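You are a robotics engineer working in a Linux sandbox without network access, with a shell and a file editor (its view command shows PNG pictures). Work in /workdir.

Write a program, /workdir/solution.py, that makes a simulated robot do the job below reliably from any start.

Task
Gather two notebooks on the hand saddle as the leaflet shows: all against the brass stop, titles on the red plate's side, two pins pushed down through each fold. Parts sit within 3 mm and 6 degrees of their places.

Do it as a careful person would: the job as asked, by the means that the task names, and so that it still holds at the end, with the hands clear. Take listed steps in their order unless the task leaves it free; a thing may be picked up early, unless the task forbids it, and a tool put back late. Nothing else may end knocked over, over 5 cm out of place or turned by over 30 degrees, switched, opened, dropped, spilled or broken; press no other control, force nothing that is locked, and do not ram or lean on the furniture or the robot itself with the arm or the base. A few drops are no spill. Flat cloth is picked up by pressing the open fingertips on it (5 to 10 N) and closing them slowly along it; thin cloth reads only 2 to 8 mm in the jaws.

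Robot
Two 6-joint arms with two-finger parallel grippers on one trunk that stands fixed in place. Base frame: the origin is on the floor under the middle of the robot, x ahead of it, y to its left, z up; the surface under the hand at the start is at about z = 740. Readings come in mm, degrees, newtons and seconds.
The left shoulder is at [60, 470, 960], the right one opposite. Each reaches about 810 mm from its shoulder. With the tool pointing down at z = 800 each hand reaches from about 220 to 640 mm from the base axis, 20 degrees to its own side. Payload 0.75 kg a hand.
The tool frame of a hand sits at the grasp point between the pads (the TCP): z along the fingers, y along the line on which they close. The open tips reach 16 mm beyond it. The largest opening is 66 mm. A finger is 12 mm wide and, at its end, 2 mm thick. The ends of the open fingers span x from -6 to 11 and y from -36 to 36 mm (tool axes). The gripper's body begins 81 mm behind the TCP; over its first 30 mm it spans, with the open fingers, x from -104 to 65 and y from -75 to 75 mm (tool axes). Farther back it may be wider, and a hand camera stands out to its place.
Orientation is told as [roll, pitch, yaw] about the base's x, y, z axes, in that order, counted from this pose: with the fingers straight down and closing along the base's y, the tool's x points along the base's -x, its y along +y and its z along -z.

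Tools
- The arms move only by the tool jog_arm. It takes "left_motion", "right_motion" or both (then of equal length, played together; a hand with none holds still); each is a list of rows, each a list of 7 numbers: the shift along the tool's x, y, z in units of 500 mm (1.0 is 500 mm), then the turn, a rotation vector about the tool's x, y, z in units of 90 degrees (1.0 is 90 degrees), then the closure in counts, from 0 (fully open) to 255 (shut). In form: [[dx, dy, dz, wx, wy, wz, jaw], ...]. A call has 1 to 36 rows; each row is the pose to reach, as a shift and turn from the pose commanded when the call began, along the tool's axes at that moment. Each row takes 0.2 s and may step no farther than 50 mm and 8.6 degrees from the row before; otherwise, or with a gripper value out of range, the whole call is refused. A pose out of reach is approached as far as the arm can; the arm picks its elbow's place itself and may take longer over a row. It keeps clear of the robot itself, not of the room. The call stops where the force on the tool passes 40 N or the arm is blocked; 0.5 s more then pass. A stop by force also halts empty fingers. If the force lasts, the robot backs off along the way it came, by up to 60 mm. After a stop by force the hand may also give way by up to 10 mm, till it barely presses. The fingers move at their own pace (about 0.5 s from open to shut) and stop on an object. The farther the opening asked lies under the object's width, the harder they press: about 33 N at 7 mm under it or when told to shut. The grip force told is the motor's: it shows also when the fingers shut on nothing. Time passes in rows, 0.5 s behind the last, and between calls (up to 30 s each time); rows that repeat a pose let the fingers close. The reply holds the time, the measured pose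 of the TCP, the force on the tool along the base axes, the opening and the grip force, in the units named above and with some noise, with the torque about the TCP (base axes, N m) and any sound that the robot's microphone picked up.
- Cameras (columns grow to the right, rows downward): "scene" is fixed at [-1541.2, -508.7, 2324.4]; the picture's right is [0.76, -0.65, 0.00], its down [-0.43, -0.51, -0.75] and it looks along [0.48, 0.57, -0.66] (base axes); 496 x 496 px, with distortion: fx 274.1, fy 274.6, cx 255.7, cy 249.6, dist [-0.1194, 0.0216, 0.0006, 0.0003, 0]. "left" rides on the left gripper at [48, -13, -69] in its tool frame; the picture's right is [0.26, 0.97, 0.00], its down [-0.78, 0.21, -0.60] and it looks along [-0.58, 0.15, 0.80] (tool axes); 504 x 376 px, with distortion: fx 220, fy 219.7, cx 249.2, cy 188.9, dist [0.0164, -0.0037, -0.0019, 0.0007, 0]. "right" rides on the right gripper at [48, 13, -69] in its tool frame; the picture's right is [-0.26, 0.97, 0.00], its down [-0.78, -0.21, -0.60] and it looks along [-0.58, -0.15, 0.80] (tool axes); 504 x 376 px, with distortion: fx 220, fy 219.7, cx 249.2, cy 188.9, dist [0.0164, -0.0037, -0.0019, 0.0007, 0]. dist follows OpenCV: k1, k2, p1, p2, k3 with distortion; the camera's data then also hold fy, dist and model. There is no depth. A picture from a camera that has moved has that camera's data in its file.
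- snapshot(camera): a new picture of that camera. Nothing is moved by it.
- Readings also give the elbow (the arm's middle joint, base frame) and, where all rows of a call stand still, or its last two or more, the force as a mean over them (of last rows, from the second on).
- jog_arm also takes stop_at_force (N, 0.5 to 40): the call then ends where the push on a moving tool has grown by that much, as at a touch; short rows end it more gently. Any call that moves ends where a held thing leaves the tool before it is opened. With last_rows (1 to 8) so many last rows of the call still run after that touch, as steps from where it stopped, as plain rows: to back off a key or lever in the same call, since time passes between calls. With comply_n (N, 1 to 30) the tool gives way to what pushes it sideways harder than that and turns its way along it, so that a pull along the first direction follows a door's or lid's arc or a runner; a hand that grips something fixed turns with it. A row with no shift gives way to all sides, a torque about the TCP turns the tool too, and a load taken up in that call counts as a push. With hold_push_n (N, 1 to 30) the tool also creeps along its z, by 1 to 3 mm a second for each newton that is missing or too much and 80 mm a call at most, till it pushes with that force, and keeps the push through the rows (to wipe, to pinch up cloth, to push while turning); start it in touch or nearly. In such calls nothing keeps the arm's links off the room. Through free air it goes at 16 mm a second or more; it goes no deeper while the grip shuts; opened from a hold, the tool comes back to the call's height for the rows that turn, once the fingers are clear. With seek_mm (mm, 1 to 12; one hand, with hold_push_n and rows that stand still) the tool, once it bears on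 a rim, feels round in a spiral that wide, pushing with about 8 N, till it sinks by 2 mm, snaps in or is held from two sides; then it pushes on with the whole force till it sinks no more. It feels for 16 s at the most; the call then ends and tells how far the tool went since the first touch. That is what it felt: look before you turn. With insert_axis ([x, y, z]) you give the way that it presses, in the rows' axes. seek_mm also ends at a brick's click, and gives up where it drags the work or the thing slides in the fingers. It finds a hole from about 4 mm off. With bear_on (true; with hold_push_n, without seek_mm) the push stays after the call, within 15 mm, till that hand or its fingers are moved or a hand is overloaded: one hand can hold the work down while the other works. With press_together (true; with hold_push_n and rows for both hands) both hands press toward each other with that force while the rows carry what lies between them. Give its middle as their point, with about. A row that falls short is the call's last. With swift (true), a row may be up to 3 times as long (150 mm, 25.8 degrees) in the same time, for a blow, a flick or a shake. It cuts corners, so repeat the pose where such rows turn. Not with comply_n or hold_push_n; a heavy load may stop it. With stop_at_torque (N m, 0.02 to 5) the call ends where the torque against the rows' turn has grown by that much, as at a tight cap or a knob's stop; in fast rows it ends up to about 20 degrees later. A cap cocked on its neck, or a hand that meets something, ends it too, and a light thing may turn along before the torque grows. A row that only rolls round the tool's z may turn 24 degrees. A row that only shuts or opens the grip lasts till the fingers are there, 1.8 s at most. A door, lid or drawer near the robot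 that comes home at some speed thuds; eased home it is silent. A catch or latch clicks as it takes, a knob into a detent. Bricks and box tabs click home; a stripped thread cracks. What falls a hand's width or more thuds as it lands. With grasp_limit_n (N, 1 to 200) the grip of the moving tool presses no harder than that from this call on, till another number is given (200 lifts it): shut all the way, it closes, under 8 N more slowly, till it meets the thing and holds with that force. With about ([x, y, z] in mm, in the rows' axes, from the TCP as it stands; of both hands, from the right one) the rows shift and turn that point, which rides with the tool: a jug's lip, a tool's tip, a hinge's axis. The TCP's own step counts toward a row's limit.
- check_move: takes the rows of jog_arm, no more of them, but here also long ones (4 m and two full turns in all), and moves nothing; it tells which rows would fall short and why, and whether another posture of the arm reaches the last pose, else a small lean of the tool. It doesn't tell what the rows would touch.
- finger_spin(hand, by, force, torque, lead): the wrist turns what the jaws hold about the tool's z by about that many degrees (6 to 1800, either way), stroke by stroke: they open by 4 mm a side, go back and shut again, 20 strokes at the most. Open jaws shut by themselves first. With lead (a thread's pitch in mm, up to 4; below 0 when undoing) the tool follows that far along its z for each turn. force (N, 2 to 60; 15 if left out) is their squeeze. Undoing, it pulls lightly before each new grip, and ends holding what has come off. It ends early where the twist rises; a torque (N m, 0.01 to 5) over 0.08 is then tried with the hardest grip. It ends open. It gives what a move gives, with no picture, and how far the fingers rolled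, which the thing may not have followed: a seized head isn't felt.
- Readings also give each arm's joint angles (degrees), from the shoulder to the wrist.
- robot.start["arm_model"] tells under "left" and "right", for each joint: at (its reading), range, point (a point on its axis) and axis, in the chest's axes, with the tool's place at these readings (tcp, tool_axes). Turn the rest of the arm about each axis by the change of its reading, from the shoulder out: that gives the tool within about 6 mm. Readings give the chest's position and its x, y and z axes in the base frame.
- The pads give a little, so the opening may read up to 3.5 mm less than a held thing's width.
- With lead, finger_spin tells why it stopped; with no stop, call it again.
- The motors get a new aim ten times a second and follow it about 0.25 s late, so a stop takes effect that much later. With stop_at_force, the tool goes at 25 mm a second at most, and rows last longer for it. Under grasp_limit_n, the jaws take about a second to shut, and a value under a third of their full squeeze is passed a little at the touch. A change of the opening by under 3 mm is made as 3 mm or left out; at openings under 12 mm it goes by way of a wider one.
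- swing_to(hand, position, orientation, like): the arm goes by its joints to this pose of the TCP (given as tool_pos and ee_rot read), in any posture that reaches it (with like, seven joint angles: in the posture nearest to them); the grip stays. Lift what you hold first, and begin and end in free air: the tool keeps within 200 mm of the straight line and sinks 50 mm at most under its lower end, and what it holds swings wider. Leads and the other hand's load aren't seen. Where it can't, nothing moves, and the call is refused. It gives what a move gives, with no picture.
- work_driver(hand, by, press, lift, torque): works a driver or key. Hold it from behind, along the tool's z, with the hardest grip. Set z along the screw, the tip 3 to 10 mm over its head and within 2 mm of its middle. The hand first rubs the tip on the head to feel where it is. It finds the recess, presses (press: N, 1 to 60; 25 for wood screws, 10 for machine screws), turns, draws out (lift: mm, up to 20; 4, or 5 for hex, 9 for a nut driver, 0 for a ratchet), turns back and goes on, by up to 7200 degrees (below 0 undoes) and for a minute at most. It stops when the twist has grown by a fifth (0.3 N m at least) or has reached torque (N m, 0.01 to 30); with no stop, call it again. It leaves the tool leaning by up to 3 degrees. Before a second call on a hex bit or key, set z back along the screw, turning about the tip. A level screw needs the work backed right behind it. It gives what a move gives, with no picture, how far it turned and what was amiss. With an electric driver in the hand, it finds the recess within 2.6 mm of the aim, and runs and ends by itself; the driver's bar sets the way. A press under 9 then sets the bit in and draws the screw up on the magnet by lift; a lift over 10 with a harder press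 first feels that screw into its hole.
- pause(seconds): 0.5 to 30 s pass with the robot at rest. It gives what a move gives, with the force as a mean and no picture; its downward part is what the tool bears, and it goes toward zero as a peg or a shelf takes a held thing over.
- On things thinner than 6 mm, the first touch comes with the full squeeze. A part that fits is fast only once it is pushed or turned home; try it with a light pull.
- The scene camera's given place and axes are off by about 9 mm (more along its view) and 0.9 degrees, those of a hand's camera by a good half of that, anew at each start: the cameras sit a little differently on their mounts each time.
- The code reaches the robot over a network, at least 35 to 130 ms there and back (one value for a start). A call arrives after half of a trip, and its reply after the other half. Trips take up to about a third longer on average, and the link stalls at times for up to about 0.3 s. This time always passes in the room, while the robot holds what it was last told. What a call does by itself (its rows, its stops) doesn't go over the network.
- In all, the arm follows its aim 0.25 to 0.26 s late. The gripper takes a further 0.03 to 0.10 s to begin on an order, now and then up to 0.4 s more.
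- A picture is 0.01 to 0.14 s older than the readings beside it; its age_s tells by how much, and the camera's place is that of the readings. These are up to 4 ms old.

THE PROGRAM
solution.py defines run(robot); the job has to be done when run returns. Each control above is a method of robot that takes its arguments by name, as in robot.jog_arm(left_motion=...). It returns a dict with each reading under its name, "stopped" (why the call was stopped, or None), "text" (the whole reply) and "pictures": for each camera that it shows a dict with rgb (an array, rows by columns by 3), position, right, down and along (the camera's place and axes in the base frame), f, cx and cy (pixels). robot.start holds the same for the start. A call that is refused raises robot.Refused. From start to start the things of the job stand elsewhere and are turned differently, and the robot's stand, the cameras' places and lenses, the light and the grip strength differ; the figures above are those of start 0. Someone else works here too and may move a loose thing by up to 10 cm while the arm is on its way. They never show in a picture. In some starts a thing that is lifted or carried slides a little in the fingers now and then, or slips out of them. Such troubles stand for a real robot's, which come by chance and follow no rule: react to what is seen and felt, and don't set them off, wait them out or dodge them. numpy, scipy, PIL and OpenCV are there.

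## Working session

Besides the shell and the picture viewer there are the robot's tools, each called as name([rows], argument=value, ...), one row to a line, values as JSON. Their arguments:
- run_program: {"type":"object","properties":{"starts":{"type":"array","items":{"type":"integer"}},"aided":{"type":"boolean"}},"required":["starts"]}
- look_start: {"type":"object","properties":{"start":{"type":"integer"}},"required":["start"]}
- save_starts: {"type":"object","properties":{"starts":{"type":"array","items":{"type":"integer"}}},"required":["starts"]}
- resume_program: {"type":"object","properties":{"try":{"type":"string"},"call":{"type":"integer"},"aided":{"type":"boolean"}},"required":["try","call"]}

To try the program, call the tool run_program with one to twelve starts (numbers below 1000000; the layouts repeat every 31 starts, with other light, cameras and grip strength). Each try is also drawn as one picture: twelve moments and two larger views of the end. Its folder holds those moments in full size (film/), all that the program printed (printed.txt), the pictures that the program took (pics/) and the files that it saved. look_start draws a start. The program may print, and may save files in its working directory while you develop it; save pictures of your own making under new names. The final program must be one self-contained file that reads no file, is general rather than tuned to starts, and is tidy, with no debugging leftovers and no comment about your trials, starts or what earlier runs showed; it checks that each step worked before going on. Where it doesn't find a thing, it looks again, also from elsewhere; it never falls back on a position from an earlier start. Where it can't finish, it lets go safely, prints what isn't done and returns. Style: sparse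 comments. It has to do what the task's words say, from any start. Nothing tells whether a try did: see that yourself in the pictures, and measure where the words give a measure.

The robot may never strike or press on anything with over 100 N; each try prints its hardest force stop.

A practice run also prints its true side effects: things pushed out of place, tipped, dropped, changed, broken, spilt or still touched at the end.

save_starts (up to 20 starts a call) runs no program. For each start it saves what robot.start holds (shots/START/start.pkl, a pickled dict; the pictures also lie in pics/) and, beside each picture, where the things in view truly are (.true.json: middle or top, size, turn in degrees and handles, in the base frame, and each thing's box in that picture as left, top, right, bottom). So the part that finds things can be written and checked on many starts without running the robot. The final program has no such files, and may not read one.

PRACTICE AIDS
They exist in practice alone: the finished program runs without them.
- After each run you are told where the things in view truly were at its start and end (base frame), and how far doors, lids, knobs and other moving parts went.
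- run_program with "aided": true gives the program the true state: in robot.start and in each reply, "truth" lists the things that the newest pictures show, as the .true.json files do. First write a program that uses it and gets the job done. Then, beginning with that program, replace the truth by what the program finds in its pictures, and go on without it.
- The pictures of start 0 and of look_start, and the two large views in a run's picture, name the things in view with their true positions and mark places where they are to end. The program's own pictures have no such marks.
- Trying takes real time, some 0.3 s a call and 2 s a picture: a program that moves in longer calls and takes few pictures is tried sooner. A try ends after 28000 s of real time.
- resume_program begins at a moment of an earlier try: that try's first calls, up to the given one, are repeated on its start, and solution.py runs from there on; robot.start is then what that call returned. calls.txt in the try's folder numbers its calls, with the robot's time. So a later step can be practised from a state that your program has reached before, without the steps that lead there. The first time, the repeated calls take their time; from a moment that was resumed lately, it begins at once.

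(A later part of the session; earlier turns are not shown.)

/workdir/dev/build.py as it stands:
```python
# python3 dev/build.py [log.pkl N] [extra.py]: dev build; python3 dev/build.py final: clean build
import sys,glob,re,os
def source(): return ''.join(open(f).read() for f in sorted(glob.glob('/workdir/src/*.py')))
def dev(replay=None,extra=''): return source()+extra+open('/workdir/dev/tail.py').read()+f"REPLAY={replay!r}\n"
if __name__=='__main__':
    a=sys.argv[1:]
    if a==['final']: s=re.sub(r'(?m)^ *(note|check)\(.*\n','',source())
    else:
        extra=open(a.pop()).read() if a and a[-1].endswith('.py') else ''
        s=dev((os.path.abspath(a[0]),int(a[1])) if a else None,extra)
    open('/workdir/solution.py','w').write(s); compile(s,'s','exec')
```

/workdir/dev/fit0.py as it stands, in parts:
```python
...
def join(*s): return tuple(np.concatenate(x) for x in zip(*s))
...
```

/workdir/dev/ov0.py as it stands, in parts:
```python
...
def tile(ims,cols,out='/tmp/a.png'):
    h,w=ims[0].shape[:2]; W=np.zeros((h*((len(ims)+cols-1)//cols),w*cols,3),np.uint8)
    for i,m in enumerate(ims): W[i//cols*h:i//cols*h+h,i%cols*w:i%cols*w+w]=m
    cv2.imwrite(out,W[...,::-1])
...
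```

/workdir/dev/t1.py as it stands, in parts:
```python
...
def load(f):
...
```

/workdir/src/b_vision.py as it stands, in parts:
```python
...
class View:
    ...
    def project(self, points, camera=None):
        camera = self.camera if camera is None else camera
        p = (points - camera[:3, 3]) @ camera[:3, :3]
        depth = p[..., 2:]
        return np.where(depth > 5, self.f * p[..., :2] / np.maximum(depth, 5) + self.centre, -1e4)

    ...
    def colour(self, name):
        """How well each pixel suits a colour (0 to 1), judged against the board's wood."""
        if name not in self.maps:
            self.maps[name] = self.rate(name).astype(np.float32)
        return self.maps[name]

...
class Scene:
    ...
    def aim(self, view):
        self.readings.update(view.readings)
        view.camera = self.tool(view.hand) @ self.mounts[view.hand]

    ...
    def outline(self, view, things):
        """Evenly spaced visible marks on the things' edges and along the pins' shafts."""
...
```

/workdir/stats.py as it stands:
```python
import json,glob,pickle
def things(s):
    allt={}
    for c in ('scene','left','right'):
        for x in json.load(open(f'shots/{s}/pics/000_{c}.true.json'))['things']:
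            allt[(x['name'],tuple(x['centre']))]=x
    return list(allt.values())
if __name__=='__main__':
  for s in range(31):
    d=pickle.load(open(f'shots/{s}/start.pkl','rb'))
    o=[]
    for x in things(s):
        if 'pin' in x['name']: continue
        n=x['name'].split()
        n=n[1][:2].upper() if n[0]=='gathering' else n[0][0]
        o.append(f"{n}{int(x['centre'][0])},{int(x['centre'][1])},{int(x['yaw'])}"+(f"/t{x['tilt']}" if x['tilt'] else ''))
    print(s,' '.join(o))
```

```bash
cd /workdir; sed -n 200,285p src/b_vision.py; cat dev/rp.py dev/n.sh dev/t1.py; python3 stats.py | head -40
```

```text
        self.cov[:, thing.index] *= flip

    def loosen(self, thing, spread):
        """Adds doubt about a thing's turn and shift; a held thing turns about the fingertips."""
        lever = np.eye(6)
        if thing.parent in HANDS:
            lever[3:, :3] = np.radians(np.cross(apply(inv(thing.local), TIP), np.eye(3))).T
        self.cov[np.ix_(thing.index, thing.index)] += (lever * np.square(spread)) @ lever.T

    def tool(self, hand, q=None, errors=None):
        q = self.readings[hand] if q is None else q
        e = self.errors[hand] if errors is None else errors
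        true = q + e[:6]
        true[[1, 2, 4]] += e[6:9] * gravity_load(hand, q)[[1, 2, 4]]
        base = shift(*shoulder(hand))
        return base @ twist(e[9:15]) @ inv(base) @ forward(hand, true) @ twist(e[15:21] + e[21:27])

    def tool_jacobian(self, hand):
        back, e = inv(self.tool(hand)), self.errors[hand]
        return np.array([untwist(back @ self.tool(hand, errors=e + d * 0.01)) * 100 for d in np.eye(len(e))]).T

    def joints_for(self, hand, goal):
        """The readings at which the tool truly has this pose."""
        aim = goal
        for _ in range(4):
            aim = aim @ inv(self.tool(hand, joints(hand, aim))) @ goal
        return joints(hand, aim)

    def frame(self, of):
        if of is None:
            return np.eye(4)
        return self.tool(of) if of in HANDS else self.frame(of.parent) @ of.local

    def aim(self, view):
        self.readings.update(view.readings)
        view.camera = self.tool(view.hand) @ self.mounts[view.hand]

    def nudge(self, x):
        for hand in HANDS:
            self.errors[hand] = self.errors[hand] + x[self.index[hand]]
        for thing in self.things:
            thing.local = thing.local @ twist(x[thing.index])

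    def triangles(self, without=()):
        return np.concatenate([apply(self.frame(t), t.shape.triangles) for t in self.things if t not in without])

    def mask_hand(self, view, hand):
        """Blanks what the other hand covers in a view."""
        self.aim(view)
        tool = self.tool(hand)
        view.blank([apply(inv(view.camera) @ tool, piece) for piece in finger_hulls(self.openings[hand]) + BODY_BOXES], 5)

    def solids(self, without=()):
        """Poses and convex hulls of all that the hands must keep clear of."""
        things = [t for t in self.things if t not in without]
        return ([(self.frame(t), h) for t in things for h in t.shape.hulls]
                + [(self.frame(t), PIN_BLOCK) for t in things if t.kind == "pin" and t.parent is None]
                + [(self.frame(self.things[0]), LEAFLET), (np.eye(4), TABLE)])

    def visible(self, view, points, without=()):
        ok = view.at(view.clear, view.project(points)) > 0
        ok[ok] = ~hidden(view.camera[:3, 3], points[ok], self.triangles(without))
        return ok

    def outline(self, view, things):
        """Evenly spaced visible marks on the things' edges and along the pins' shafts."""
        parts = [np.zeros((0, 9))]
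        for number, thing in enumerate(things):
            shape, frame, pin = thing.shape, self.frame(thing), thing.kind == "pin"
            sight = apply(inv(frame), view.camera[:3, 3]) - shape.edges.mean(1)
            a, b = (sight * shape.face_a).sum(1) > 0, (sight * shape.face_b).sum(1) > 0
            edges = [(edge, False) for edge in shape.edges[(a != b) | (a & b & shape.crease)]]
            if pin:
                standing_in_block = thing.parent is None and frame[2, 2] > 0.9
                edges.append(([(0, 0, -PIN_HEAD - 1), (0, 0, -34 if standing_in_block else 3 - PIN_LENGTH)], True))
            for edge, shaft in edges:
                start, end = apply(frame, edge)
                length = np.linalg.norm(end - start)
                if length < (1 if pin else 5):
                    continue
                line = np.linspace(start, end, int(length / 4) + 3)
                pixels = view.project(line)
                inside = ((pixels > -20) & (pixels < view.size + 20)).all(1)
                if inside.sum() < 2:
                    continue
                run = np.r_[0, np.cumsum(np.linalg.norm(np.diff(pixels[inside], axis=0), axis=1))]
# offline replay: python3 dev/rp.py log.pkl [scale cols call...] -> overlays of the looks that ended at these calls
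import sys; sys.path[:0]=['/workdir','/workdir/dev']
import build; from ov0 import tile
def replay(log,n=10**6,want=(),scale=1,crop=None,quiet=False,extra='',dots=True):
    G={}; exec(build.dev((log,n),extra),G); ims={}; np=G['np']; cv2=G['cv2']
    if quiet: G['note']=lambda *a:None
    lk=G['Job'].look
    def look(job,arm,thing=None,*a,**k):
        v=lk(job,arm,thing,*a,**k); sc=job.scene; c=len(G['REC'].log); G['JOB']=job; G['VIEW']=v
        if c in want:
            P=sc.outline(v,[t for t in sc.things if t.tracked or t is thing]).points; px=v.project(P); im=(v.image+(1-v.clear[...,None])*(0,0,40)).clip(0,255).astype(np.uint8)
            if crop:
                a=np.clip(v.project(sc.frame(thing)[:3,3]).astype(int)-crop//2,0,v.size-crop); im=im[a[1]:a[1]+crop,a[0]:a[0]+crop]; px=px-a
            im=cv2.resize(im,None,fx=scale,fy=scale,interpolation=cv2.INTER_CUBIC)
            for a in px if dots else (): cv2.circle(im,tuple(((a+.5)*scale*16-8).astype(int)),10,(255,0,255),-1,cv2.LINE_AA,4)
            im=np.ascontiguousarray(im[::-1,::-1]); cv2.putText(im,str(c),(5,20),0,.6,(255,255,0),2); ims[c]=im
        return v
    G['Job'].look=look; G['run'](None)
    return G,[ims[c] for c in want if c in ims]
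if __name__=='__main__':
    import os
    a=sys.argv; want=[int(x) for x in a[4:]]
    G,ims=replay(a[1],max(want) if want else 10**6,want,float(a[2]) if want else 1,quiet=bool(want),crop=int(os.environ.get('CROP',0)))
    if ims: tile(ims,int(a[3]))
#!/bin/bash
# compact notes: n.sh run from to
awk -F'[][]' -v a=${2:-0} -v b=${3:-99999} '{k=$2+0} k>=a&&k<=b' runs/$1/notes.txt | sed -E 's/\[ +/[/g; s/ +/ /g; s/([0-9])\.0([] ])/\1\2/g' | cut -c1-${4:-160}
import sys,glob,pickle,time
sys.path.insert(0,'.');sys.path.insert(0,'dev')
exec(open('src/a_geom.py').read()+open('src/b_vision.py').read())
from stats import things as truth
from ov0 import tile
np.set_printoptions(suppress=True,precision=1,linewidth=180,floatmode='fixed',sign=' ')
def draw(sc,v,s=1,things=None):
    sc.aim(v); o,P,D,_=sc.outline(v,things or sc.things); im=v.image*(0.6+0.4*v.clear[...,None]); im=cv2.resize(im.astype(np.uint8),None,fx=s,fy=s,interpolation=cv2.INTER_CUBIC)
    for a in v.project(P): cv2.circle(im,tuple(((a+.5)*s*16-8).astype(int)),10,(255,0,255),-1,cv2.LINE_AA,4)
    return np.ascontiguousarray(im[::-1,::-1])
def load(f):
    s=int(f.split('start')[1].split('/')[0]); st=pickle.load(open(f'shots/{s}/start.pkl','rb'))
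    given={h:inv(read_pose(st,h))@camera_pose(st['pictures'][h]) for h in HANDS}; views=[]
    for v in pickle.load(open(f,'rb')):
        h=v['h']
        if v['rep'][h+'_opening']<65 or v['cmd'][1,3]in(400,-400): continue
        rd={k:joints(k,read_pose(v['rep'],k)) for k in HANDS}; rd[h]=joints(h,camera_pose(v['pic'])@inv(given[h]))
        views.append(View(h,v['pic'],rd,{k:66. for k in HANDS}))
    return s,given,views
if __name__=='__main__':
  ims=[]
  for f in sorted(glob.glob('runs/009*/views.pkl')):
    t0=time.time(); s,given,views=load(f); sc=Scene(); q=[]
    for h in HANDS: sc.mounts[h],k=fit_mount([v for v in views if v.hand==h],given[h]); q.append(k)
    for v in views: v.mask_fingers(sc.mounts[v.hand])
    m,top=find_board(sc,views); b=sc.add('board','board',m,[.03,.03,3,10,10,.1])
    cov=sc.cov.copy()
    sup=[]
    for v in views: sc.observe(v); sup.append(b.support)
    for v in views: sc.aim(v)
    t1=time.time(); c=b.local[:2,3]; out=[]
    for kind,col,n in (('saddle','steel',1),('section','white',2),('section','yellow',2),('section','blue',2),('cover','teal',1),('cover','purple',1),('pin','red',4)):
        for top2,m in search(views,kind,col,c,(260,520),n,z=812 if kind=='pin' else BOARD_Z):
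            t=sc.add(kind,col,m,{'saddle':[.05,.05,2,4,4,.1],'pin':[2,2,0,3,3,1]}.get(kind,[3,2,2,3,3,2])); out.append((t,top2))
    t2=time.time(); sc.cov[:len(cov),:len(cov)]=cov
    for v in views: sc.observe(v)
    print(s,'fing',np.round(q,2),'board',round(top,2),(m[:2,3]-[x for x in truth(s) if 'board' in x['name']][0]['centre'][:2]),sc.errors['left'][:6],np.array(sup)*10,'t',round(t1-t0),round(t2-t1),round(time.time()-t2))
    th=truth(s); o=[]
    for t,top2 in out+[(b,0)]:
        ctr=apply(t.local,(0,0,{'saddle':72,'pin':-30,'board':5}.get(t.kind,43)))
        tt=min([x for x in th if x['name'].endswith(t.kind) and (t.kind in('saddle','board') or t.colour in x['name'])],key=lambda x:np.linalg.norm(x['centre']-ctr))
        o.append(f"{t.colour[0]}{top2:.1f}({','.join(str(int(round(e))) for e in ctr-tt['centre'])};{(heading(t.local)-tt['yaw']+90)%180-90:.0f};{np.degrees(np.arccos(t.local[2,2]))-tt['tilt']:.0f})" if t.kind!='pin' else f"r{top2:.1f}({np.linalg.norm(ctr-tt['centre']):.0f})")
    print('  ',' '.join(o))
    ims+=[draw(sc,views[i]) for i in(2,7)] if len(ims)<6 else []
  tile(ims,3)
0 SA511,14,-89 w342,332,-89 w601,-355,-39 y341,-108,42 y594,333,75 b447,303,-89 b350,-308,-89 t344,162,-89 p455,-277,-89 BO451,13,-89
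1 SA541,4,105 w312,288,-80 w603,-272,71/t11 y286,-140,-92/t11 y613,280,70/t11 b441,286,-90 b323,-347,-54 t344,112,9 p441,-312,88 BO440,-4,-90
2 SA522,53,-85 w330,357,-85 w591,-233,-85 y370,-111,-85 y526,378,88 b437,336,-85 b409,-350,95 t351,164,-179 p496,-216,-99 BO462,47,-85
3 SA505,-41,-92 w343,345,-83 w609,-333,114/t11 y357,-183,-20 y615,313,-77/t11 b470,301,59 b331,-356,-92 t371,89,69 p437,-329,-92 BO445,-40,-92
4 SA497,-80,-85 w342,315,-90 w615,-347,178/t9 y325,-162,-135 y595,343,49 b448,335,113 b340,-325,-90 t370,141,-90 p461,-340,-74 BO446,-5,-90
5 SA578,67,118 w374,365,-88 w623,-238,-92 y383,-79,85 y646,410,-82/t11 b504,438,101 b361,-316,-70 t333,169,-97/t11 p513,-349,-60 BO488,48,-88
6 SA599,48,-102 w416,346,-91 w633,-271,-124 y402,-69,169 y628,352,-86 b520,315,-91 b427,-329,-96 t405,125,-14 p515,-265,-91 BO518,25,-91
7 SA509,23,-92 w353,393,99 w616,-261,-20/t8 y339,-120,-92 y610,363,-24 b461,315,-92 b321,-361,-93 t367,168,-12 p436,-304,91 BO450,25,-92
8 SA560,42,-90 w395,362,-90 w649,-304,155 y395,-108,-90 y641,305,90/t11 b500,332,-90 b370,-325,114 t395,192,-90 p493,-214,73 BO500,42,-90
9 SA538,-16,-70 w346,304,-91 w589,-259,178 y336,-166,-91 y574,338,-142 b450,272,-91 b329,-365,-114 t302,134,102 p457,-331,-88 BO444,-18,-91
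10 SA549,0,-91 w376,323,-108 w634,-295,-85/t11 y370,-143,23 y641,350,-137 b500,311,-75 b371,-352,-96 t400,135,43 p482,-288,-91 BO489,2,-91
11 SA559,39,72 w346,364,-91 w565,-273,78 y340,-106,-91 y565,309,126 b450,333,-91 b322,-315,-119 t334,205,102 p456,-251,86 BO447,43,-91
12 SA511,60,-89 w328,403,135 w576,-210,18 y351,-68,-153 y579,435,178 b556,322,-17 b336,-331,-79 t331,249,-155 p455,-231,-89 BO451,59,-89
13 SA490,19,100 w291,376,-94/t11 w581,-369,-178 y336,-141,-90 y566,256,174 b514,385,-10 b418,-373,-2 t312,208,91 p483,-240,89 BO442,9,-90
14 SA646,137,-96 w456,427,-91 w674,-274,-49 y451,-43,-91 y679,430,-95 b561,396,-91 b431,-268,121 t450,235,-71 p555,-184,-91 BO558,106,-91
15 SA543,41,-109 w321,342,-90 w590,-347,-165 y354,-108,119 y583,382,-162 b427,313,-90 b321,-387,-93 t335,143,141 p430,-267,-90 BO428,23,-90
16 SA500,7,-92 w344,331,-92 w602,-234,86/t11 y331,-139,-92 y616,267,-80/t11 b488,347,-123 b311,-399,57 t325,148,-16 p453,-333,65 BO440,8,-92
17 SA596,67,-87 w314,261,-81/t11 w602,-293,-102 y367,-144,-176 y595,411,7 b456,351,99 b359,-317,112 t460,186,-98 p489,-261,-87 BO475,29,-87
18 SA568,19,118 w386,357,-91 w634,-251,79/t11 y378,-113,-91 y625,304,58 b490,325,-91 b375,-283,-91 t369,191,-100 p476,-367,87 BO486,35,-91
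19 SA487,82,94 w325,402,-65 w617,-273,54/t9 y328,-75,-100 y553,333,-91 b448,334,-91 b315,-247,64 t358,170,-104 p470,-328,75 BO444,44,-91
20 SA501,8,-92 w350,335,-92 w571,-374,-16 y330,-135,-92 y569,375,-68 b453,300,-92 b303,-370,105 t320,153,-80 p429,-279,-92 BO441,11,-92
21 SA527,-24,-93 w358,305,51 w605,-253,173 y354,-166,-93 y581,311,-85 b481,268,-93 b363,-329,78 t369,134,-93 p533,-393,-123 BO467,-21,-93
22 SA511,68,-89 w334,435,-92 w589,-226,-48 y332,-82,68 y590,366,-157 b434,446,83 b361,-275,76 t349,207,107 p456,-223,-89 BO451,67,-89
23 SA567,68,-86 w338,384,89/t11 w609,-179,-86 y413,-93,-86 y633,312,-155 b516,439,-23 b425,-263,-86 t376,196,141 p528,-225,-86 BO507,64,-86
24 SA545,62,66 w317,384,80 w608,-295,-131 y357,-124,-103 y586,354,-103 b444,332,-88 b370,-257,-173 t320,186,117 p477,-380,-80 BO462,23,-87
25 SA509,48,-88 w333,362,-88 w604,-313,43 y329,-123,-84 y607,418,117/t11 b481,438,-83 b356,-278,-88 t339,192,-88 p460,-244,-88 BO449,46,-88
26 SA547,-29,80 w382,378,125 w616,-322,-168 y352,-119,111 y628,288,1 b548,400,160 b381,-312,-91 t388,158,-91 p487,-284,-91 BO491,6,-91
27 SA518,49,-94 w365,331,-100 w545,-243,-94 y333,-83,-160 y606,327,110 b477,342,-94 b333,-260,-94 t380,180,179 p440,-236,-94 BO458,53,-94
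28 SA501,-20,-90 w335,347,78 w566,-312,159 y352,-119,172 y620,286,-51/t8 b441,270,-90 b336,-340,-90 t333,99,-127 p441,-310,-90 BO441,-20,-90
29 SA519,15,-88 w342,328,-88 w589,-315,106 y367,-134,-167 y620,365,-14/t8 b433,346,98 b371,-362,-105 t338,137,-1 p471,-277,-88 BO460,13,-88
30 SA522,12,-91 w352,419,82 w593,-316,-54 y340,-120,-105 y590,245,-179 b468,303,-91 b327,-319,-99 t331,158,64 p447,-255,95 BO462,14,-91
```

```bash
cd /workdir; ls runs | tail -8; dev/n.sh 028*start5 0 99999 220 | head -30; ls runs/028*start5 runs/028*start5/pics | head -30; cat dev/ov0.py
```

```text
026_start2
026_start4
027_start2
027_start4
028_start1
028_start2
028_start4
028_start5
[19] facing [2.8, -1.5, -1.6] [1.3, 1.5, 1.1, 1.6, 1.1, 1.5, 1.1, 1.4, 0.8, 1.1, 1.1, 1.1, 1]
[19] plan white section -1 right 16.6 9.1 along-0 across-0 off0 cam-1 [0 0 2 -97.8 149.7 -0]
[21] pick white sup0.11/27 S0.28/115 est[-265.8 149.6 38] rpy[-20.5 1.4 -30.9] true[-290.4 103.5 43] y-30 t0
[21] TROUBLE the white section is not where it was
[21] Traceback (most recent call last):
 File "solution.py", line 1493, in gather
 (self.slide if astride else self.carry)(fold, half, layer)
 ~~~~~~~~~~~~~~~~~~~~~~~~~~~~~~~~~~~~~~~^^^^^^^^^^^^^^^^^^^
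 File "solution.py", line 1478, in carry
 self.pick_fold(arm, fold, plan.grasp)
 ~~~~~~~~~~~~~~^^^^^^^^^^^^^^^^^^^^^^^
 File "solution.py", line 1380, in pick_fold
 self.approach(arm, fold, grasp)
 ~~~~~~~~~~~~~^^^^^^^^^^^^^^^^^^
 File "solution.py", line 1361, in approach
 expect(fold.support > 0.55, f"the {fold} is not where it was")
 ~~~~~~^^^^^^^^^^^^^^^^^^^^^^^^^^^^^^^^^^^^^^^^^^^^^^^^^^^^^^^^
 File "solution.py", line 847, in expect
 raise Trouble(trouble)
<run_path>.Trouble: the white section is not where it was

During handling of the above exception, another exception occurred:

Traceback (most recent call last):
 File "solution.py", line 1717, in run
 try: _run(REC)
 ~~~~^^^^^
 File "solution.py", line 1621, in run
 Job(robot).work()
 ~~~~~~~~~~~~~~~^^
runs/028_start5:
calls.txt
film
film.png
log.pkl
notes.txt
pics
printed.txt
solution.py

runs/028_start5/pics:
000_left.json
000_left.png
000_right.json
000_right.png
000_scene.json
000_scene.png
003_left.json
003_left.png
005_left.json
005_left.png
008_left.json
008_left.png
010_left.json
010_left.png
014_right.json
014_right.png
016_right.json
016_right.png
018_right.json
import pickle,sys,numpy as np,cv2
sys.path.insert(0,'.');sys.path.insert(0,'dev')
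from base import *
def tile(ims,cols,out='/tmp/a.png'):
    h,w=ims[0].shape[:2]; W=np.zeros((h*((len(ims)+cols-1)//cols),w*cols,3),np.uint8)
    for i,m in enumerate(ims): W[i//cols*h:i//cols*h+h,i%cols*w:i%cols*w+w]=m
    cv2.imwrite(out,W[...,::-1])
if __name__=='__main__':
    V=pickle.load(open('runs/007_start0/views.pkl','rb'))
    ims=[]
    for i in (0,3,5,7,8,9,10,11,12,14,15,16):
        v=V[i]; im=np.ascontiguousarray(v['pic']['rgb'][::-1,::-1]); cv2.putText(im,str(i),(5,20),0,.6,(255,255,0),2); ims.append(im)
    tile(ims,3)
```

```bash
cd /workdir; head -24 runs/028_start5/calls.txt | cut -c1-200; cat > dev/sv.py <<'EOF'
# survey replay: python3 dev/sv.py log.pkl [draw] -> errors against the truth of the start
import sys,pickle; sys.path[:0]=['/workdir','/workdir/dev']
import build; from ov0 import tile
from stats import things as truth
def survey(log,draw=False,extra=''):
    G={}; exec(build.dev((log,10**6),extra),G); np=G['np']; cv2=G['cv2']; G['note']=lambda *a:None
    views=[]; sn=G['Arm'].snap
    def snap(a): v=sn(a); views.append(v); return v
    G['Arm'].snap=snap
    G['REC']=rec=G['Recorder'](None,pickle.load(open(log,'rb')),10**6); job=G['Job'](rec)
    try: job.survey()
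    except G['EndOfLog']: print('end of log')
    except G['Trouble'] as e: print('Trouble',e)
    sc=job.scene; s=int(log.split('start')[1].split('/')[0]); th=truth(s%31); o=[]
    for t in sc.things:
        ctr=G['apply'](t.local,(0,0,{'saddle':72,'pin':-30,'board':5}.get(t.kind,43)))
        tt=min([x for x in th if x['name'].endswith(t.kind) and (t.kind in('saddle','board') or t.colour in x['name'])],key=lambda x:np.linalg.norm(x['centre']-ctr))
        sco=getattr(t,'score',0); per=360 if t.kind in('saddle','cover') else 180
        o.append(f"{t.colour[0]}{sco:.1f}({np.linalg.norm(ctr-tt['centre']):.0f};{(G['heading'](t.local)-tt['yaw']+per/2)%per-per/2:.0f})" if t.kind!='pin' else f"r{sco:.1f}({np.linalg.norm(ctr-tt['centre']):.0f})")
    print(s,' '.join(o),[round(t.facing,1) for t in sc.things if t.kind in('saddle','cover')])
    if draw:
        ims=[]; print(sc.errors['left'][:6],sc.errors['right'][:6],sc.wood)
        for v in views:
            sc.aim(v); P=sc.outline(v,sc.things).points; im=(v.image*(0.6+0.4*v.clear[...,None])).astype(np.uint8)
            for a in v.project(P): cv2.circle(im,tuple(((a+.5)*16-8).astype(int)),10,(255,0,255),-1,cv2.LINE_AA,4)
            ims.append(np.ascontiguousarray(im[::-1,::-1]))
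        tile(ims,3)
    return G,job,views
if __name__=='__main__':
    d=sys.argv[-1]=='draw'
    for f in sys.argv[1:len(sys.argv)-d]: survey(f,d)
EOF
OMP_NUM_THREADS=1 python3 dev/sv.py runs/028_start5/log.pkl draw
```

```text
1 1.6 s swing_to
2 2.9 s swing_to
3 3.0 s snapshot
4 4.7 s swing_to
5 4.8 s snapshot
6 6.5 s swing_to
7 6.6 s snapshot
8 8.5 s swing_to
9 8.6 s snapshot
10 10.6 s swing_to
11 11.9 s swing_to
12 12.0 s snapshot
13 13.7 s swing_to
14 13.8 s snapshot
15 15.5 s swing_to
16 15.7 s snapshot
17 17.6 s swing_to
18 17.7 s snapshot
19 19.7 s swing_to
20 35.4 s jog_arm
21 35.5 s snapshot
22 35.8 s snapshot
5 w0.0(41;-4) s1.3(25;-2) w1.5(19;-3) w1.1(73;-4) y1.6(30;-2) y1.1(47;-4) b1.5(24;-2) b1.1(15;2) t1.4(15;-2) p0.8(72;5) r1.1(28) r1.1(29) r1.1(25) r1.0(25) [2.8, 1.5, 1.6]
[ 1.0  0.7 -1.5  3.4  1.7 -1.5] [0.4 3.2 1.5 1.6 3.4 5.2] {'left': array([ 10.5, -23.5, 532.2], dtype=float32), 'right': array([ 13.4, -23.8, 537.9], dtype=float32)}
```

View /tmp/a.png

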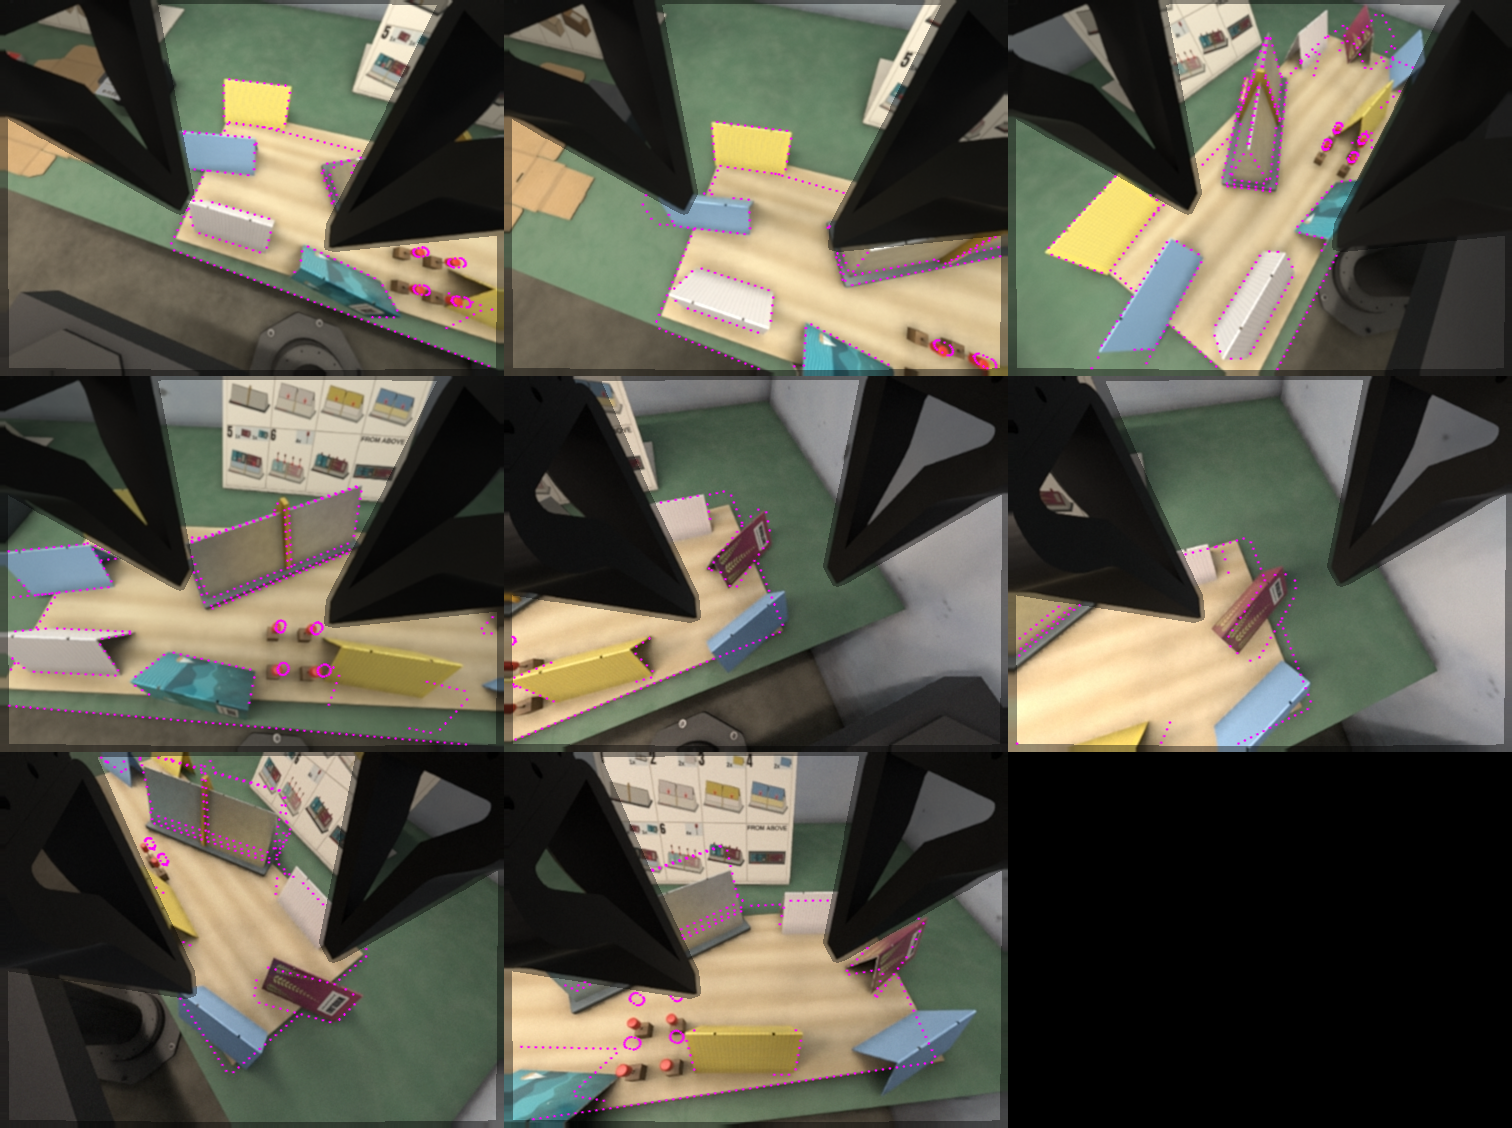

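```bash
cd /workdir; dev/n.sh 028_start4 0 99999 170 | grep -v '^ ' | head -70; cat dev/g5.py
```

```text
[19] facing [-3.9, -1.9, -2] [1.6, 1.6, 1.6, 1.6, 1.6, 1.6, 1.6, 1.4, 1.3, 1.5, 1.5, 1.5, 1.5]
[19] plan white section 1 right 0.2 0.2 along-10 across-0 off3 cam-1 [0 0 0 77 0 41]
[21] pick white sup1.00/48 S0.00/0 est[274.4 95.4 42.5] rpy[-0.5 8.5 83.7] true[276.3 94.3 42] y83 t9
[23] pick white sup0.98/57 S0.00/0 est[274.6 95.3 42.8] rpy[-0.4 8.9 83.7] true[276.3 94.3 42] y83 t9
[25] pinch 5.3 -2.3
[31] pinch 0 4.5
[37] pinch 3.7 -0.9
[40] STOPPED stopped in row 3 (right hand): the held thing left the tool; the commanded pose is now the measured one
[40] TROUBLE the white section slipped out
[43] dropped white sup1.00/50 S0.00/0 est[279 99.1 42.5] rpy[-0.2 8.6 84.9] true[280.6 97.9 41] y85 t9
[43] plan white section 1 right 0.3 0.3 along-15 across-0 off5 cam-1 [0 0 0 77 -0 41]
[45] pick white sup0.98/45 S0.00/0 est[278.9 99.1 42.7] rpy[-0.2 8.7 84.9] true[280.6 97.9 41] y85 t9
[47] pick white sup0.98/55 S0.00/0 est[278.9 99.1 42.6] rpy[-0.1 8.7 84.9] true[280.6 97.9 41] y85 t9
[51] pinch 2.9 0.9
[57] pinch 2.6 1.4
[63] pinch 3.8 -0.0
[66] STOPPED stopped in row 5 (right hand): the held thing left the tool; the commanded pose is now the measured one
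[66] TROUBLE the white section slipped out
[69] dropped white sup0.98/44 S0.00/0 est[278.3 101.2 42.5] rpy[-0.3 8.5 84.1] true[279.8 100 41] y84 t9
[69] plan white section 1 right 0.3 0.3 along-15 across-0 off5 cam-1 [0 0 0 77 0 41]
[71] pick white sup1.00/48 S0.00/0 est[278.2 101.1 42.5] rpy[-0.3 8.4 84.1] true[279.8 100 41] y84 t9
[73] pick white sup1.00/55 S0.00/0 est[278.2 101.1 42.5] rpy[-0.2 8.4 84.1] true[279.8 100 41] y84 t9
[76] pinch 2.4 1.4
[81] pinch 3.6 0.5
[83] STOPPED stopped in row 1 (right hand): the held thing left the tool; the commanded pose is now the measured one
[83] TROUBLE the white section slipped out
[86] dropped white sup0.98/53 S0.00/0 est[277.7 100.8 42.5] rpy[-0.3 8.4 83.8] true[278.8 100.1 41] y84 t9
[86] plan white section 1 right 0.3 0.3 along-15 across-0 off5 cam-1 [0 0 0 77 0 41]
[88] pick white sup1.00/45 S0.00/0 est[277.5 100.7 42.6] rpy[-0.3 8.3 83.8] true[278.8 100.1 41] y84 t9
[90] pick white sup0.98/57 S0.00/0 est[277.6 100.9 42.5] rpy[-0.3 8.5 83.8] true[278.8 100.1 41] y84 t9
[95] pinch 2.9 1.2
[97] pinch 0 2.8
[100] pinch 2.9 0.7
[105] pinch 3.6 0.4
[106] STOPPED stopped in row 6 (right hand): the held thing left the tool; the commanded pose is now the measured one
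[106] TROUBLE the white section slipped out
[109] dropped white sup0.98/52 S0.00/0 est[277.1 101.8 42.4] rpy[-0.3 8.3 83.5] true[278.9 101.1 41] y83 t9
[109] plan white section 1 right 0.3 0.3 along-15 across-0 off5 cam-1 [0 0 0 77 0 41]
[111] pick white sup0.98/45 S0.00/0 est[277.2 101.9 42.6] rpy[-0.3 8.3 83.6] true[278.9 101.1 41] y83 t9
[113] pick white sup1.00/55 S0.00/0 est[277.2 101.7 42.4] rpy[-0.3 8.3 83.5] true[278.9 101.1 41] y83 t9
[118] pinch 2.9 0.8
[122] pinch 2.9 1.3
[125] pinch 3.6 0.1
[126] STOPPED stopped in row 6 (right hand): the held thing left the tool; the commanded pose is now the measured one
[126] TROUBLE the white section slipped out
[129] dropped white sup1.00/54 S0.00/0 est[277.8 100.8 42.6] rpy[-0.3 8.3 83.3] true[279.8 100 41] y83 t9
[129] plan white section 1 right 0.3 0.3 along-15 across-0 off5 cam-1 [0 0 0 77 -0 41]
[131] pick white sup1.00/43 S0.00/0 est[277.9 100.8 42.7] rpy[-0.4 8.4 83.3] true[279.8 100 41] y83 t9
[133] pick white sup0.98/57 S0.00/0 est[277.9 100.9 42.4] rpy[-0.3 8.4 83.3] true[279.8 100 41] y83 t9
[138] pinch 3.7 0.4
[140] STOPPED stopped in row 2 (right hand): the held thing left the tool; the commanded pose is now the measured one
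[140] TROUBLE the white section slipped out
[143] dropped white sup1.00/52 S0.00/0 est[276.9 102.1 42.4] rpy[-0.5 8.2 82.6] true[277.9 101.2 41] y82 t8
[143] plan white section 1 right 0.3 0.3 along-15 across-0 off5 cam-1 [0 0 0 77 0 41]
[145] pick white sup1.00/45 S0.00/0 est[276.8 102.1 42.5] rpy[-0.5 8.2 82.6] true[277.9 101.2 41] y82 t8
[147] pick white sup1.00/57 S0.00/0 est[276.9 102 42.1] rpy[-0.5 8.2 82.6] true[277.9 101.2 41] y82 t8
[150] pinch 3.6 1.1
[154] held white sup1.00/44 S0.00/0 est[277.4 100.1 90] rpy[-0.7 8.4 82.7] true[278.6 98.1 89] y82 t9 F[1.8 1.2 -4.8] o3.6
[156] over white sup1.00/44 S0.00/0 est[96.8 2.5 191] rpy[-0.1 1.1 0] true[97.5 1.5 190] y0 t1 F[-0.7 -0.2 1.7] o3.6
[156] TROUBLE the saddle is not where it was
[156] Traceback (most recent call last):
<run_path>.Trouble: the saddle is not where it was

During handling of the above exception, another exception occurred:

Traceback (most recent call last):
RuntimeError: no recovery

[157] cpu 10

def gather(self,fold,half,layer):
    scene=self.scene
    def G(depth,along,across,off):
        c=np.array([3.2+4.9*np.clip(along/15,-1,1)*-1*SGN,0,16])
        return shift(off,0,FOLD_HEIGHT-depth)@turn(0,across)@turn(1,along)@DOWN@shift(*-c)
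    SGN=1; homes={}
    if apply(G(40,30,0,0),[(-1.7,0,16),(8.1,0,16)])[:,2].min()<FOLD_HEIGHT-41: SGN=-1
    for colour,hand,force,depth,along,across,off,speed in TRIALS:
        arm=self.take_over(hand); fold=max([t for t in scene.things if t.colour==colour],key=lambda t:t.local[1,3]*SIDE[hand]); ob=Obstacles(scene.solids([fold]))
        flip=max((0,180),key=lambda s:(scene.frame(fold)@turn(2,s))[:3,0]@unit(scene.frame(fold)[:3,3]-shoulder(hand)))
        F=lambda: scene.frame(fold)@turn(2,flip)
        g=G(depth,along,across,off)
        if not(np.isfinite(strain(hand,F()@g)) and clearance(hand,F()@g,40,ob,ob)>4): note('skip',force,depth,along,across,off); continue
        arm.jaw=100; (arm.travel if np.linalg.norm((arm.tool-F()@g)[:3,3])>100 else arm.go)(raised(F()@g,depth+25)); self.look(arm,fold,(1,1,3,4,4,1))
        if fold.support<.6: note('lost',fold.support); continue
        if np.linalg.norm((F()@inv(homes.setdefault(0,F())))[:3,3]*0+F()[:3,3]-homes[0][:3,3])>45: note('far'); break
        arm.go(F()@g,.4); arm.trim(F()@g,tolerance=(1.2,1.2,2),tries=2); p0=arm.tool.copy()
        if force>0: arm.grip(0,force)
        else:
            arm.jaw=int(round(255*(1+force/66))); arm.play([arm.command]*5,grasp_limit_n=200)
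        o=[arm.opening,f"({arm.reply[hand+'_finger_force']:.0f}N)"]; ok=True
        def see():
            arm.snap(); tt=true_thing(fold,scene); o.append(f"t{tt['tilt']}"+('' if tt['centre'][2]>805 else 'LOW'))
        for h in (12,30):
            if ok: ok=arm.go(raised(p0,h),speed if h<20 else .4); o.append(arm.opening)
        p1=raised(p0,30); tip=pose(F()[:3,:3],apply(p1,TIP))
        if ok:
            o.append(f"({arm.reply[hand+'_finger_force']:.0f}N)")
            ok=arm.follow(line(arm.tool,raised(p0,110))+line(raised(p0,110),p1)[1:],1.3); o.append(arm.opening)
        if ok:
            P=[p1]+[raised(tip@turn(*a)@inv(tip)@p1,25) for a in ((0,8),(0,-8),(1,-10),(2,20),(2,-20))]+[p1]
            ok=arm.follow([p1]+sum([line(a,b)[1:] for a,b in zip(P,P[1:])],[]),1.0); o.append(arm.opening)
        if ok:
            see()
            ok=arm.go(raised(p0,(o[0]-arm.opening)/.73+1),.3)
        note('TRIAL',force,depth,along,across,off,speed,'|',*o,'' if ok else 'XXX')
        arm.grip(40); arm.go(raised(p0,depth+25),.5)
    raise EndOfLog
Job.gather=gather
TRIALS=[('blue','right',f,d,al,ac,o,s) for al,ac,o,d,s in [(0,0,0,5,.08),(-25,0,0,5,.08),(-45,0,0,5,.08),(-25,0,-8,5,.08),(-25,6,0,5,.08),(0,0,-15,5,.08),(-25,0,0,7,.3),(0,-7,0,5,.08)] for f in (-1.3,-.3,20)]
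```

```bash
cd /workdir; cat > /tmp/b.py <<'EOF'
import sys; sys.path[:0]=['/workdir','/workdir/dev']
from sv import *
import numpy as np, cv2, glob
G,job,views=survey('runs/028_start5/log.pkl')
for v in (views[0],views[3],views[4]):
    red,blue,light=np.moveaxis(v.tone,-1,0)
    wood = (red > 0) & (red < 26) & (blue > -40) & (blue < -8) & (light > 450)&(v.clear>0)
    table = (red < -9) & (red > -36) & (blue > -32) & (blue < -4) & (light > 370)&(v.clear>0)
    print(np.histogram(light[wood],np.arange(450,570,10))[0], np.percentile(light[table],[5,50,95]))
EOF
OMP_NUM_THREADS=1 python3 /tmp/b.py; ls runs/*/log.pkl | wc -l; ls runs/*/log.pkl | sed 's/.*start//; s/\/.*//' | sort -n | uniq -c | tr '\n' ' '
```

```text
5 w0.0(41;-4) s1.3(25;-2) w1.5(19;-3) w1.1(73;-4) y1.6(30;-2) y1.1(47;-4) b1.5(24;-2) b1.1(15;2) t1.4(15;-2) p0.8(72;5) r1.1(28) r1.1(29) r1.1(25) r1.0(25) [2.8, 1.5, 1.6]
[ 2365  4504  8820  6304   746   879  1979  2886  4221 10941  6002] [469.4 494.2 509.8]
[ 2990  4237  2737  4125  5781  3433  8245 10515 17494  9137     0] [449.0 477.2 496.7]
[2006  818  326  339  425  599 1138 2223 4702 7322 2207] [440.7 463.4 499.5]
31
     11 0       2 1       8 2       1 3       6 4       1 5       1 7       1 8 
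```

```bash
cd /workdir; for d in runs/02[0-7]*; do n=$(grep -c TRIAL $d/notes.txt 2>/dev/null); [ "${n:-0}" -gt 0 ] && echo "$d $n"; done; grep -h TRIAL runs/02[3-7]*start4/notes.txt | grep -E 'TRIAL (10|20) ' | sed -E 's/\[[0-9]+\] TRIAL //; s/\([0-9]+N\)//g; s/ +/ /g' | head -70
```

```text
runs/021_start2 11
runs/022_start2 8
runs/023_start2 19
runs/024_start2 19
runs/024_start3 19
runs/024_start4 19
runs/025_start4 14
runs/026_start2 17
runs/026_start4 17
runs/027_start2 23
runs/027_start4 24
10 50 0 0 0 39.4 18.8
10 44 0 0 0 35.0 17.3
10 38 0 0 0 29.6 5.8
10 32 0 0 0 27.7 8.9
10 26 0 0 0 23.2 0.0
10 20 0 0 0 17.2 0.7
10 50 -25 0 0 38.9 20.2
10 44 -25 0 0 34.3 15.7
10 38 -25 0 0 30.7 10.7
10 32 -25 0 0 26.0 5.2
10 26 -25 0 0 22.1 0.0
10 40 0 8 0 31.8 9.1
10 40 0 -14 0 33.1 8.8
10 40 0 0 15 33.4 14.8
10 7 0 0 0 0.08 | 8.4 0.0
10 7 -25 0 0 0.08 | 7.9 2.5 2.5 t2 2.5 t2 2.5 t2
10 7 -45 0 0 0.08 | 6.0 3.4 3.4 t0 3.4 t1 3.4 t0
10 7 30 0 0 0.08 | 8.5 2.6 2.6 t1 2.6 t1 2.6 t1
10 7 0 0 10 0.08 | 7.0 3.7 3.6 t0 3.6 t1 3.6 t0
10 7 0 0 -20 0.08 | 7.0 3.7 3.7 t0 3.7 t1 3.7 t1
10 7 -25 0 6 0.08 | 6.2 3.6 3.5 t3 3.5 t4 3.5 t4
10 7 -25 0 -12 0.08 | 8.2 2.6 2.6 t1 2.6 t0 2.6 t0
10 7 0 8 0 0.08 | 6.2 3.7 3.7 t7 3.7 t6 3.7 t6
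10 7 0 -14 0 0.08 | 7.0 0.0
10 7 -25 10 0 0.08 | 7.0 2.8 2.8 t1 2.8 t1 2.8 t2
10 7 0 20 0 0.08 | 10.2 0.0
10 4 -25 0 0 0.08 | 4.0 3.5 0.0
10 7 -25 0 0 0.3 | 8.2 0.0
20 5 0 0 0 0.08 | 5.8 2.8 2.8 2.8 2.8 t2 
20 5 -25 0 0 0.08 | 5.5 2.4 2.4 2.4 2.4 t3 
20 5 -45 0 0 0.08 | 5.0 2.4 2.4 2.4 2.4 t3 
20 5 -25 0 -8 0.08 | 4.1 3.6 3.6 3.6 3.6 t0 
20 5 -25 6 0 0.08 | 5.5 2.5 2.5 0.0 XXX
20 5 0 0 -15 0.08 | 5.3 2.8 2.8 2.8 2.8 t1 
20 7 -25 0 0 0.3 | 5.8 2.4 2.4 2.4 2.4 t4 
20 5 0 -7 0 0.08 | 6.7 0.0 XXX
```

```bash
cd /workdir; for r in 026_start2 027_start2; do echo $r; grep -h TRIAL runs/$r/notes.txt | grep -E 'TRIAL (10|20) ' | sed -E 's/\[[0-9]+\] TRIAL //; s/\([0-9]+N\)//g; s/ +/ /g' | head -30; done; grep -h -A1 pinch runs/028_start1/notes.txt | grep -E 'pinch|held' | sed -E 's/held (\w+).* o/HELD \1 /; s/\[[0-9]+\] (pinch )?//' | tr '\n' ';'
```

```text
026_start2
10 7 0 0 0 0.08 | 7.8 3.9 3.9 t0 3.9 t0 3.9 t0
10 7 -25 0 0 0.08 | 7.8 7.8 7.8 t1 0.0
10 7 -45 0 0 0.08 | 9.6 9.6 9.3 t0 9.3 t0 9.3 t1
10 7 30 0 0 0.08 | 6.6 6.6 6.6 t1 6.6 t1 6.6 t1
10 7 0 0 10 0.08 | 7.8 7.5 7.5 t1 7.5 t1 7.5 t1
10 7 0 0 -20 0.08 | 9.0 8.1 0.0
10 7 -25 0 6 0.08 | 7.5 6.3 6.3 t1 6.0 t1 0.0
10 7 -25 0 -12 0.08 | 8.1 6.9 0.0
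10 7 0 8 0 0.08 | 6.6 0.0
10 7 0 -14 0 0.08 | 8.7 0.0
10 7 -25 10 0 0.08 | 7.5 2.7 2.7 t8 2.7 t8 2.7 t8
10 7 0 20 0 0.08 | 8.1 0.0
10 4 -25 0 0 0.08 | 5.4 5.4 5.4 t0 5.1 t0 0.0
10 7 -25 0 0 0.3 | 9.6 9.3 0.9
027_start2
20 5 0 0 0 0.08 | 5.4 2.7 2.7 2.7 2.7 t1 
20 5 -25 0 0 0.08 | 5.4 3.9 3.9 3.9 3.9 t0 
20 5 -45 0 0 0.08 | 6.6 6.6 6.6 6.6 0.0 XXX
20 5 -25 0 -8 0.08 | 5.1 2.4 2.4 2.4 2.4 t1 
20 5 -25 6 0 0.08 | 6.0 2.4 2.4 2.4 2.4 t6 
20 5 0 0 -15 0.08 | 5.7 3.6 3.6 3.6 3.3 t2 
20 7 -25 0 0 0.3 | 6.6 2.4 2.4 2.4 2.4 t4 
6.7 -3.2;3.7 -0.4;HELD white 3.3;4.4 -1.4;3.7 0.7;HELD white 3.7;2.6 2.2;3.7 -0.4;HELD yellow 2.6;4.4 -0.8;2.6 1.4;4.4 -0.7;3.7 0.1;HELD yellow 3.7;4.1 -0.1;HELD blue 4.1;5.9 -2.7;3.7 0.4;HELD blue 3.7;3.3 0.8;HELD purple 3.3;2.6 1.1;2.6 1.3;2.6 1.6;2.6 1.4;5.5 -1.5;2.6 0.8;HELD purple 2.6;7.8 -3.7;2.6 -0.1;6.3 -2.6;2.2 1.1;4.1 0.1;HELD teal 4.1;
```

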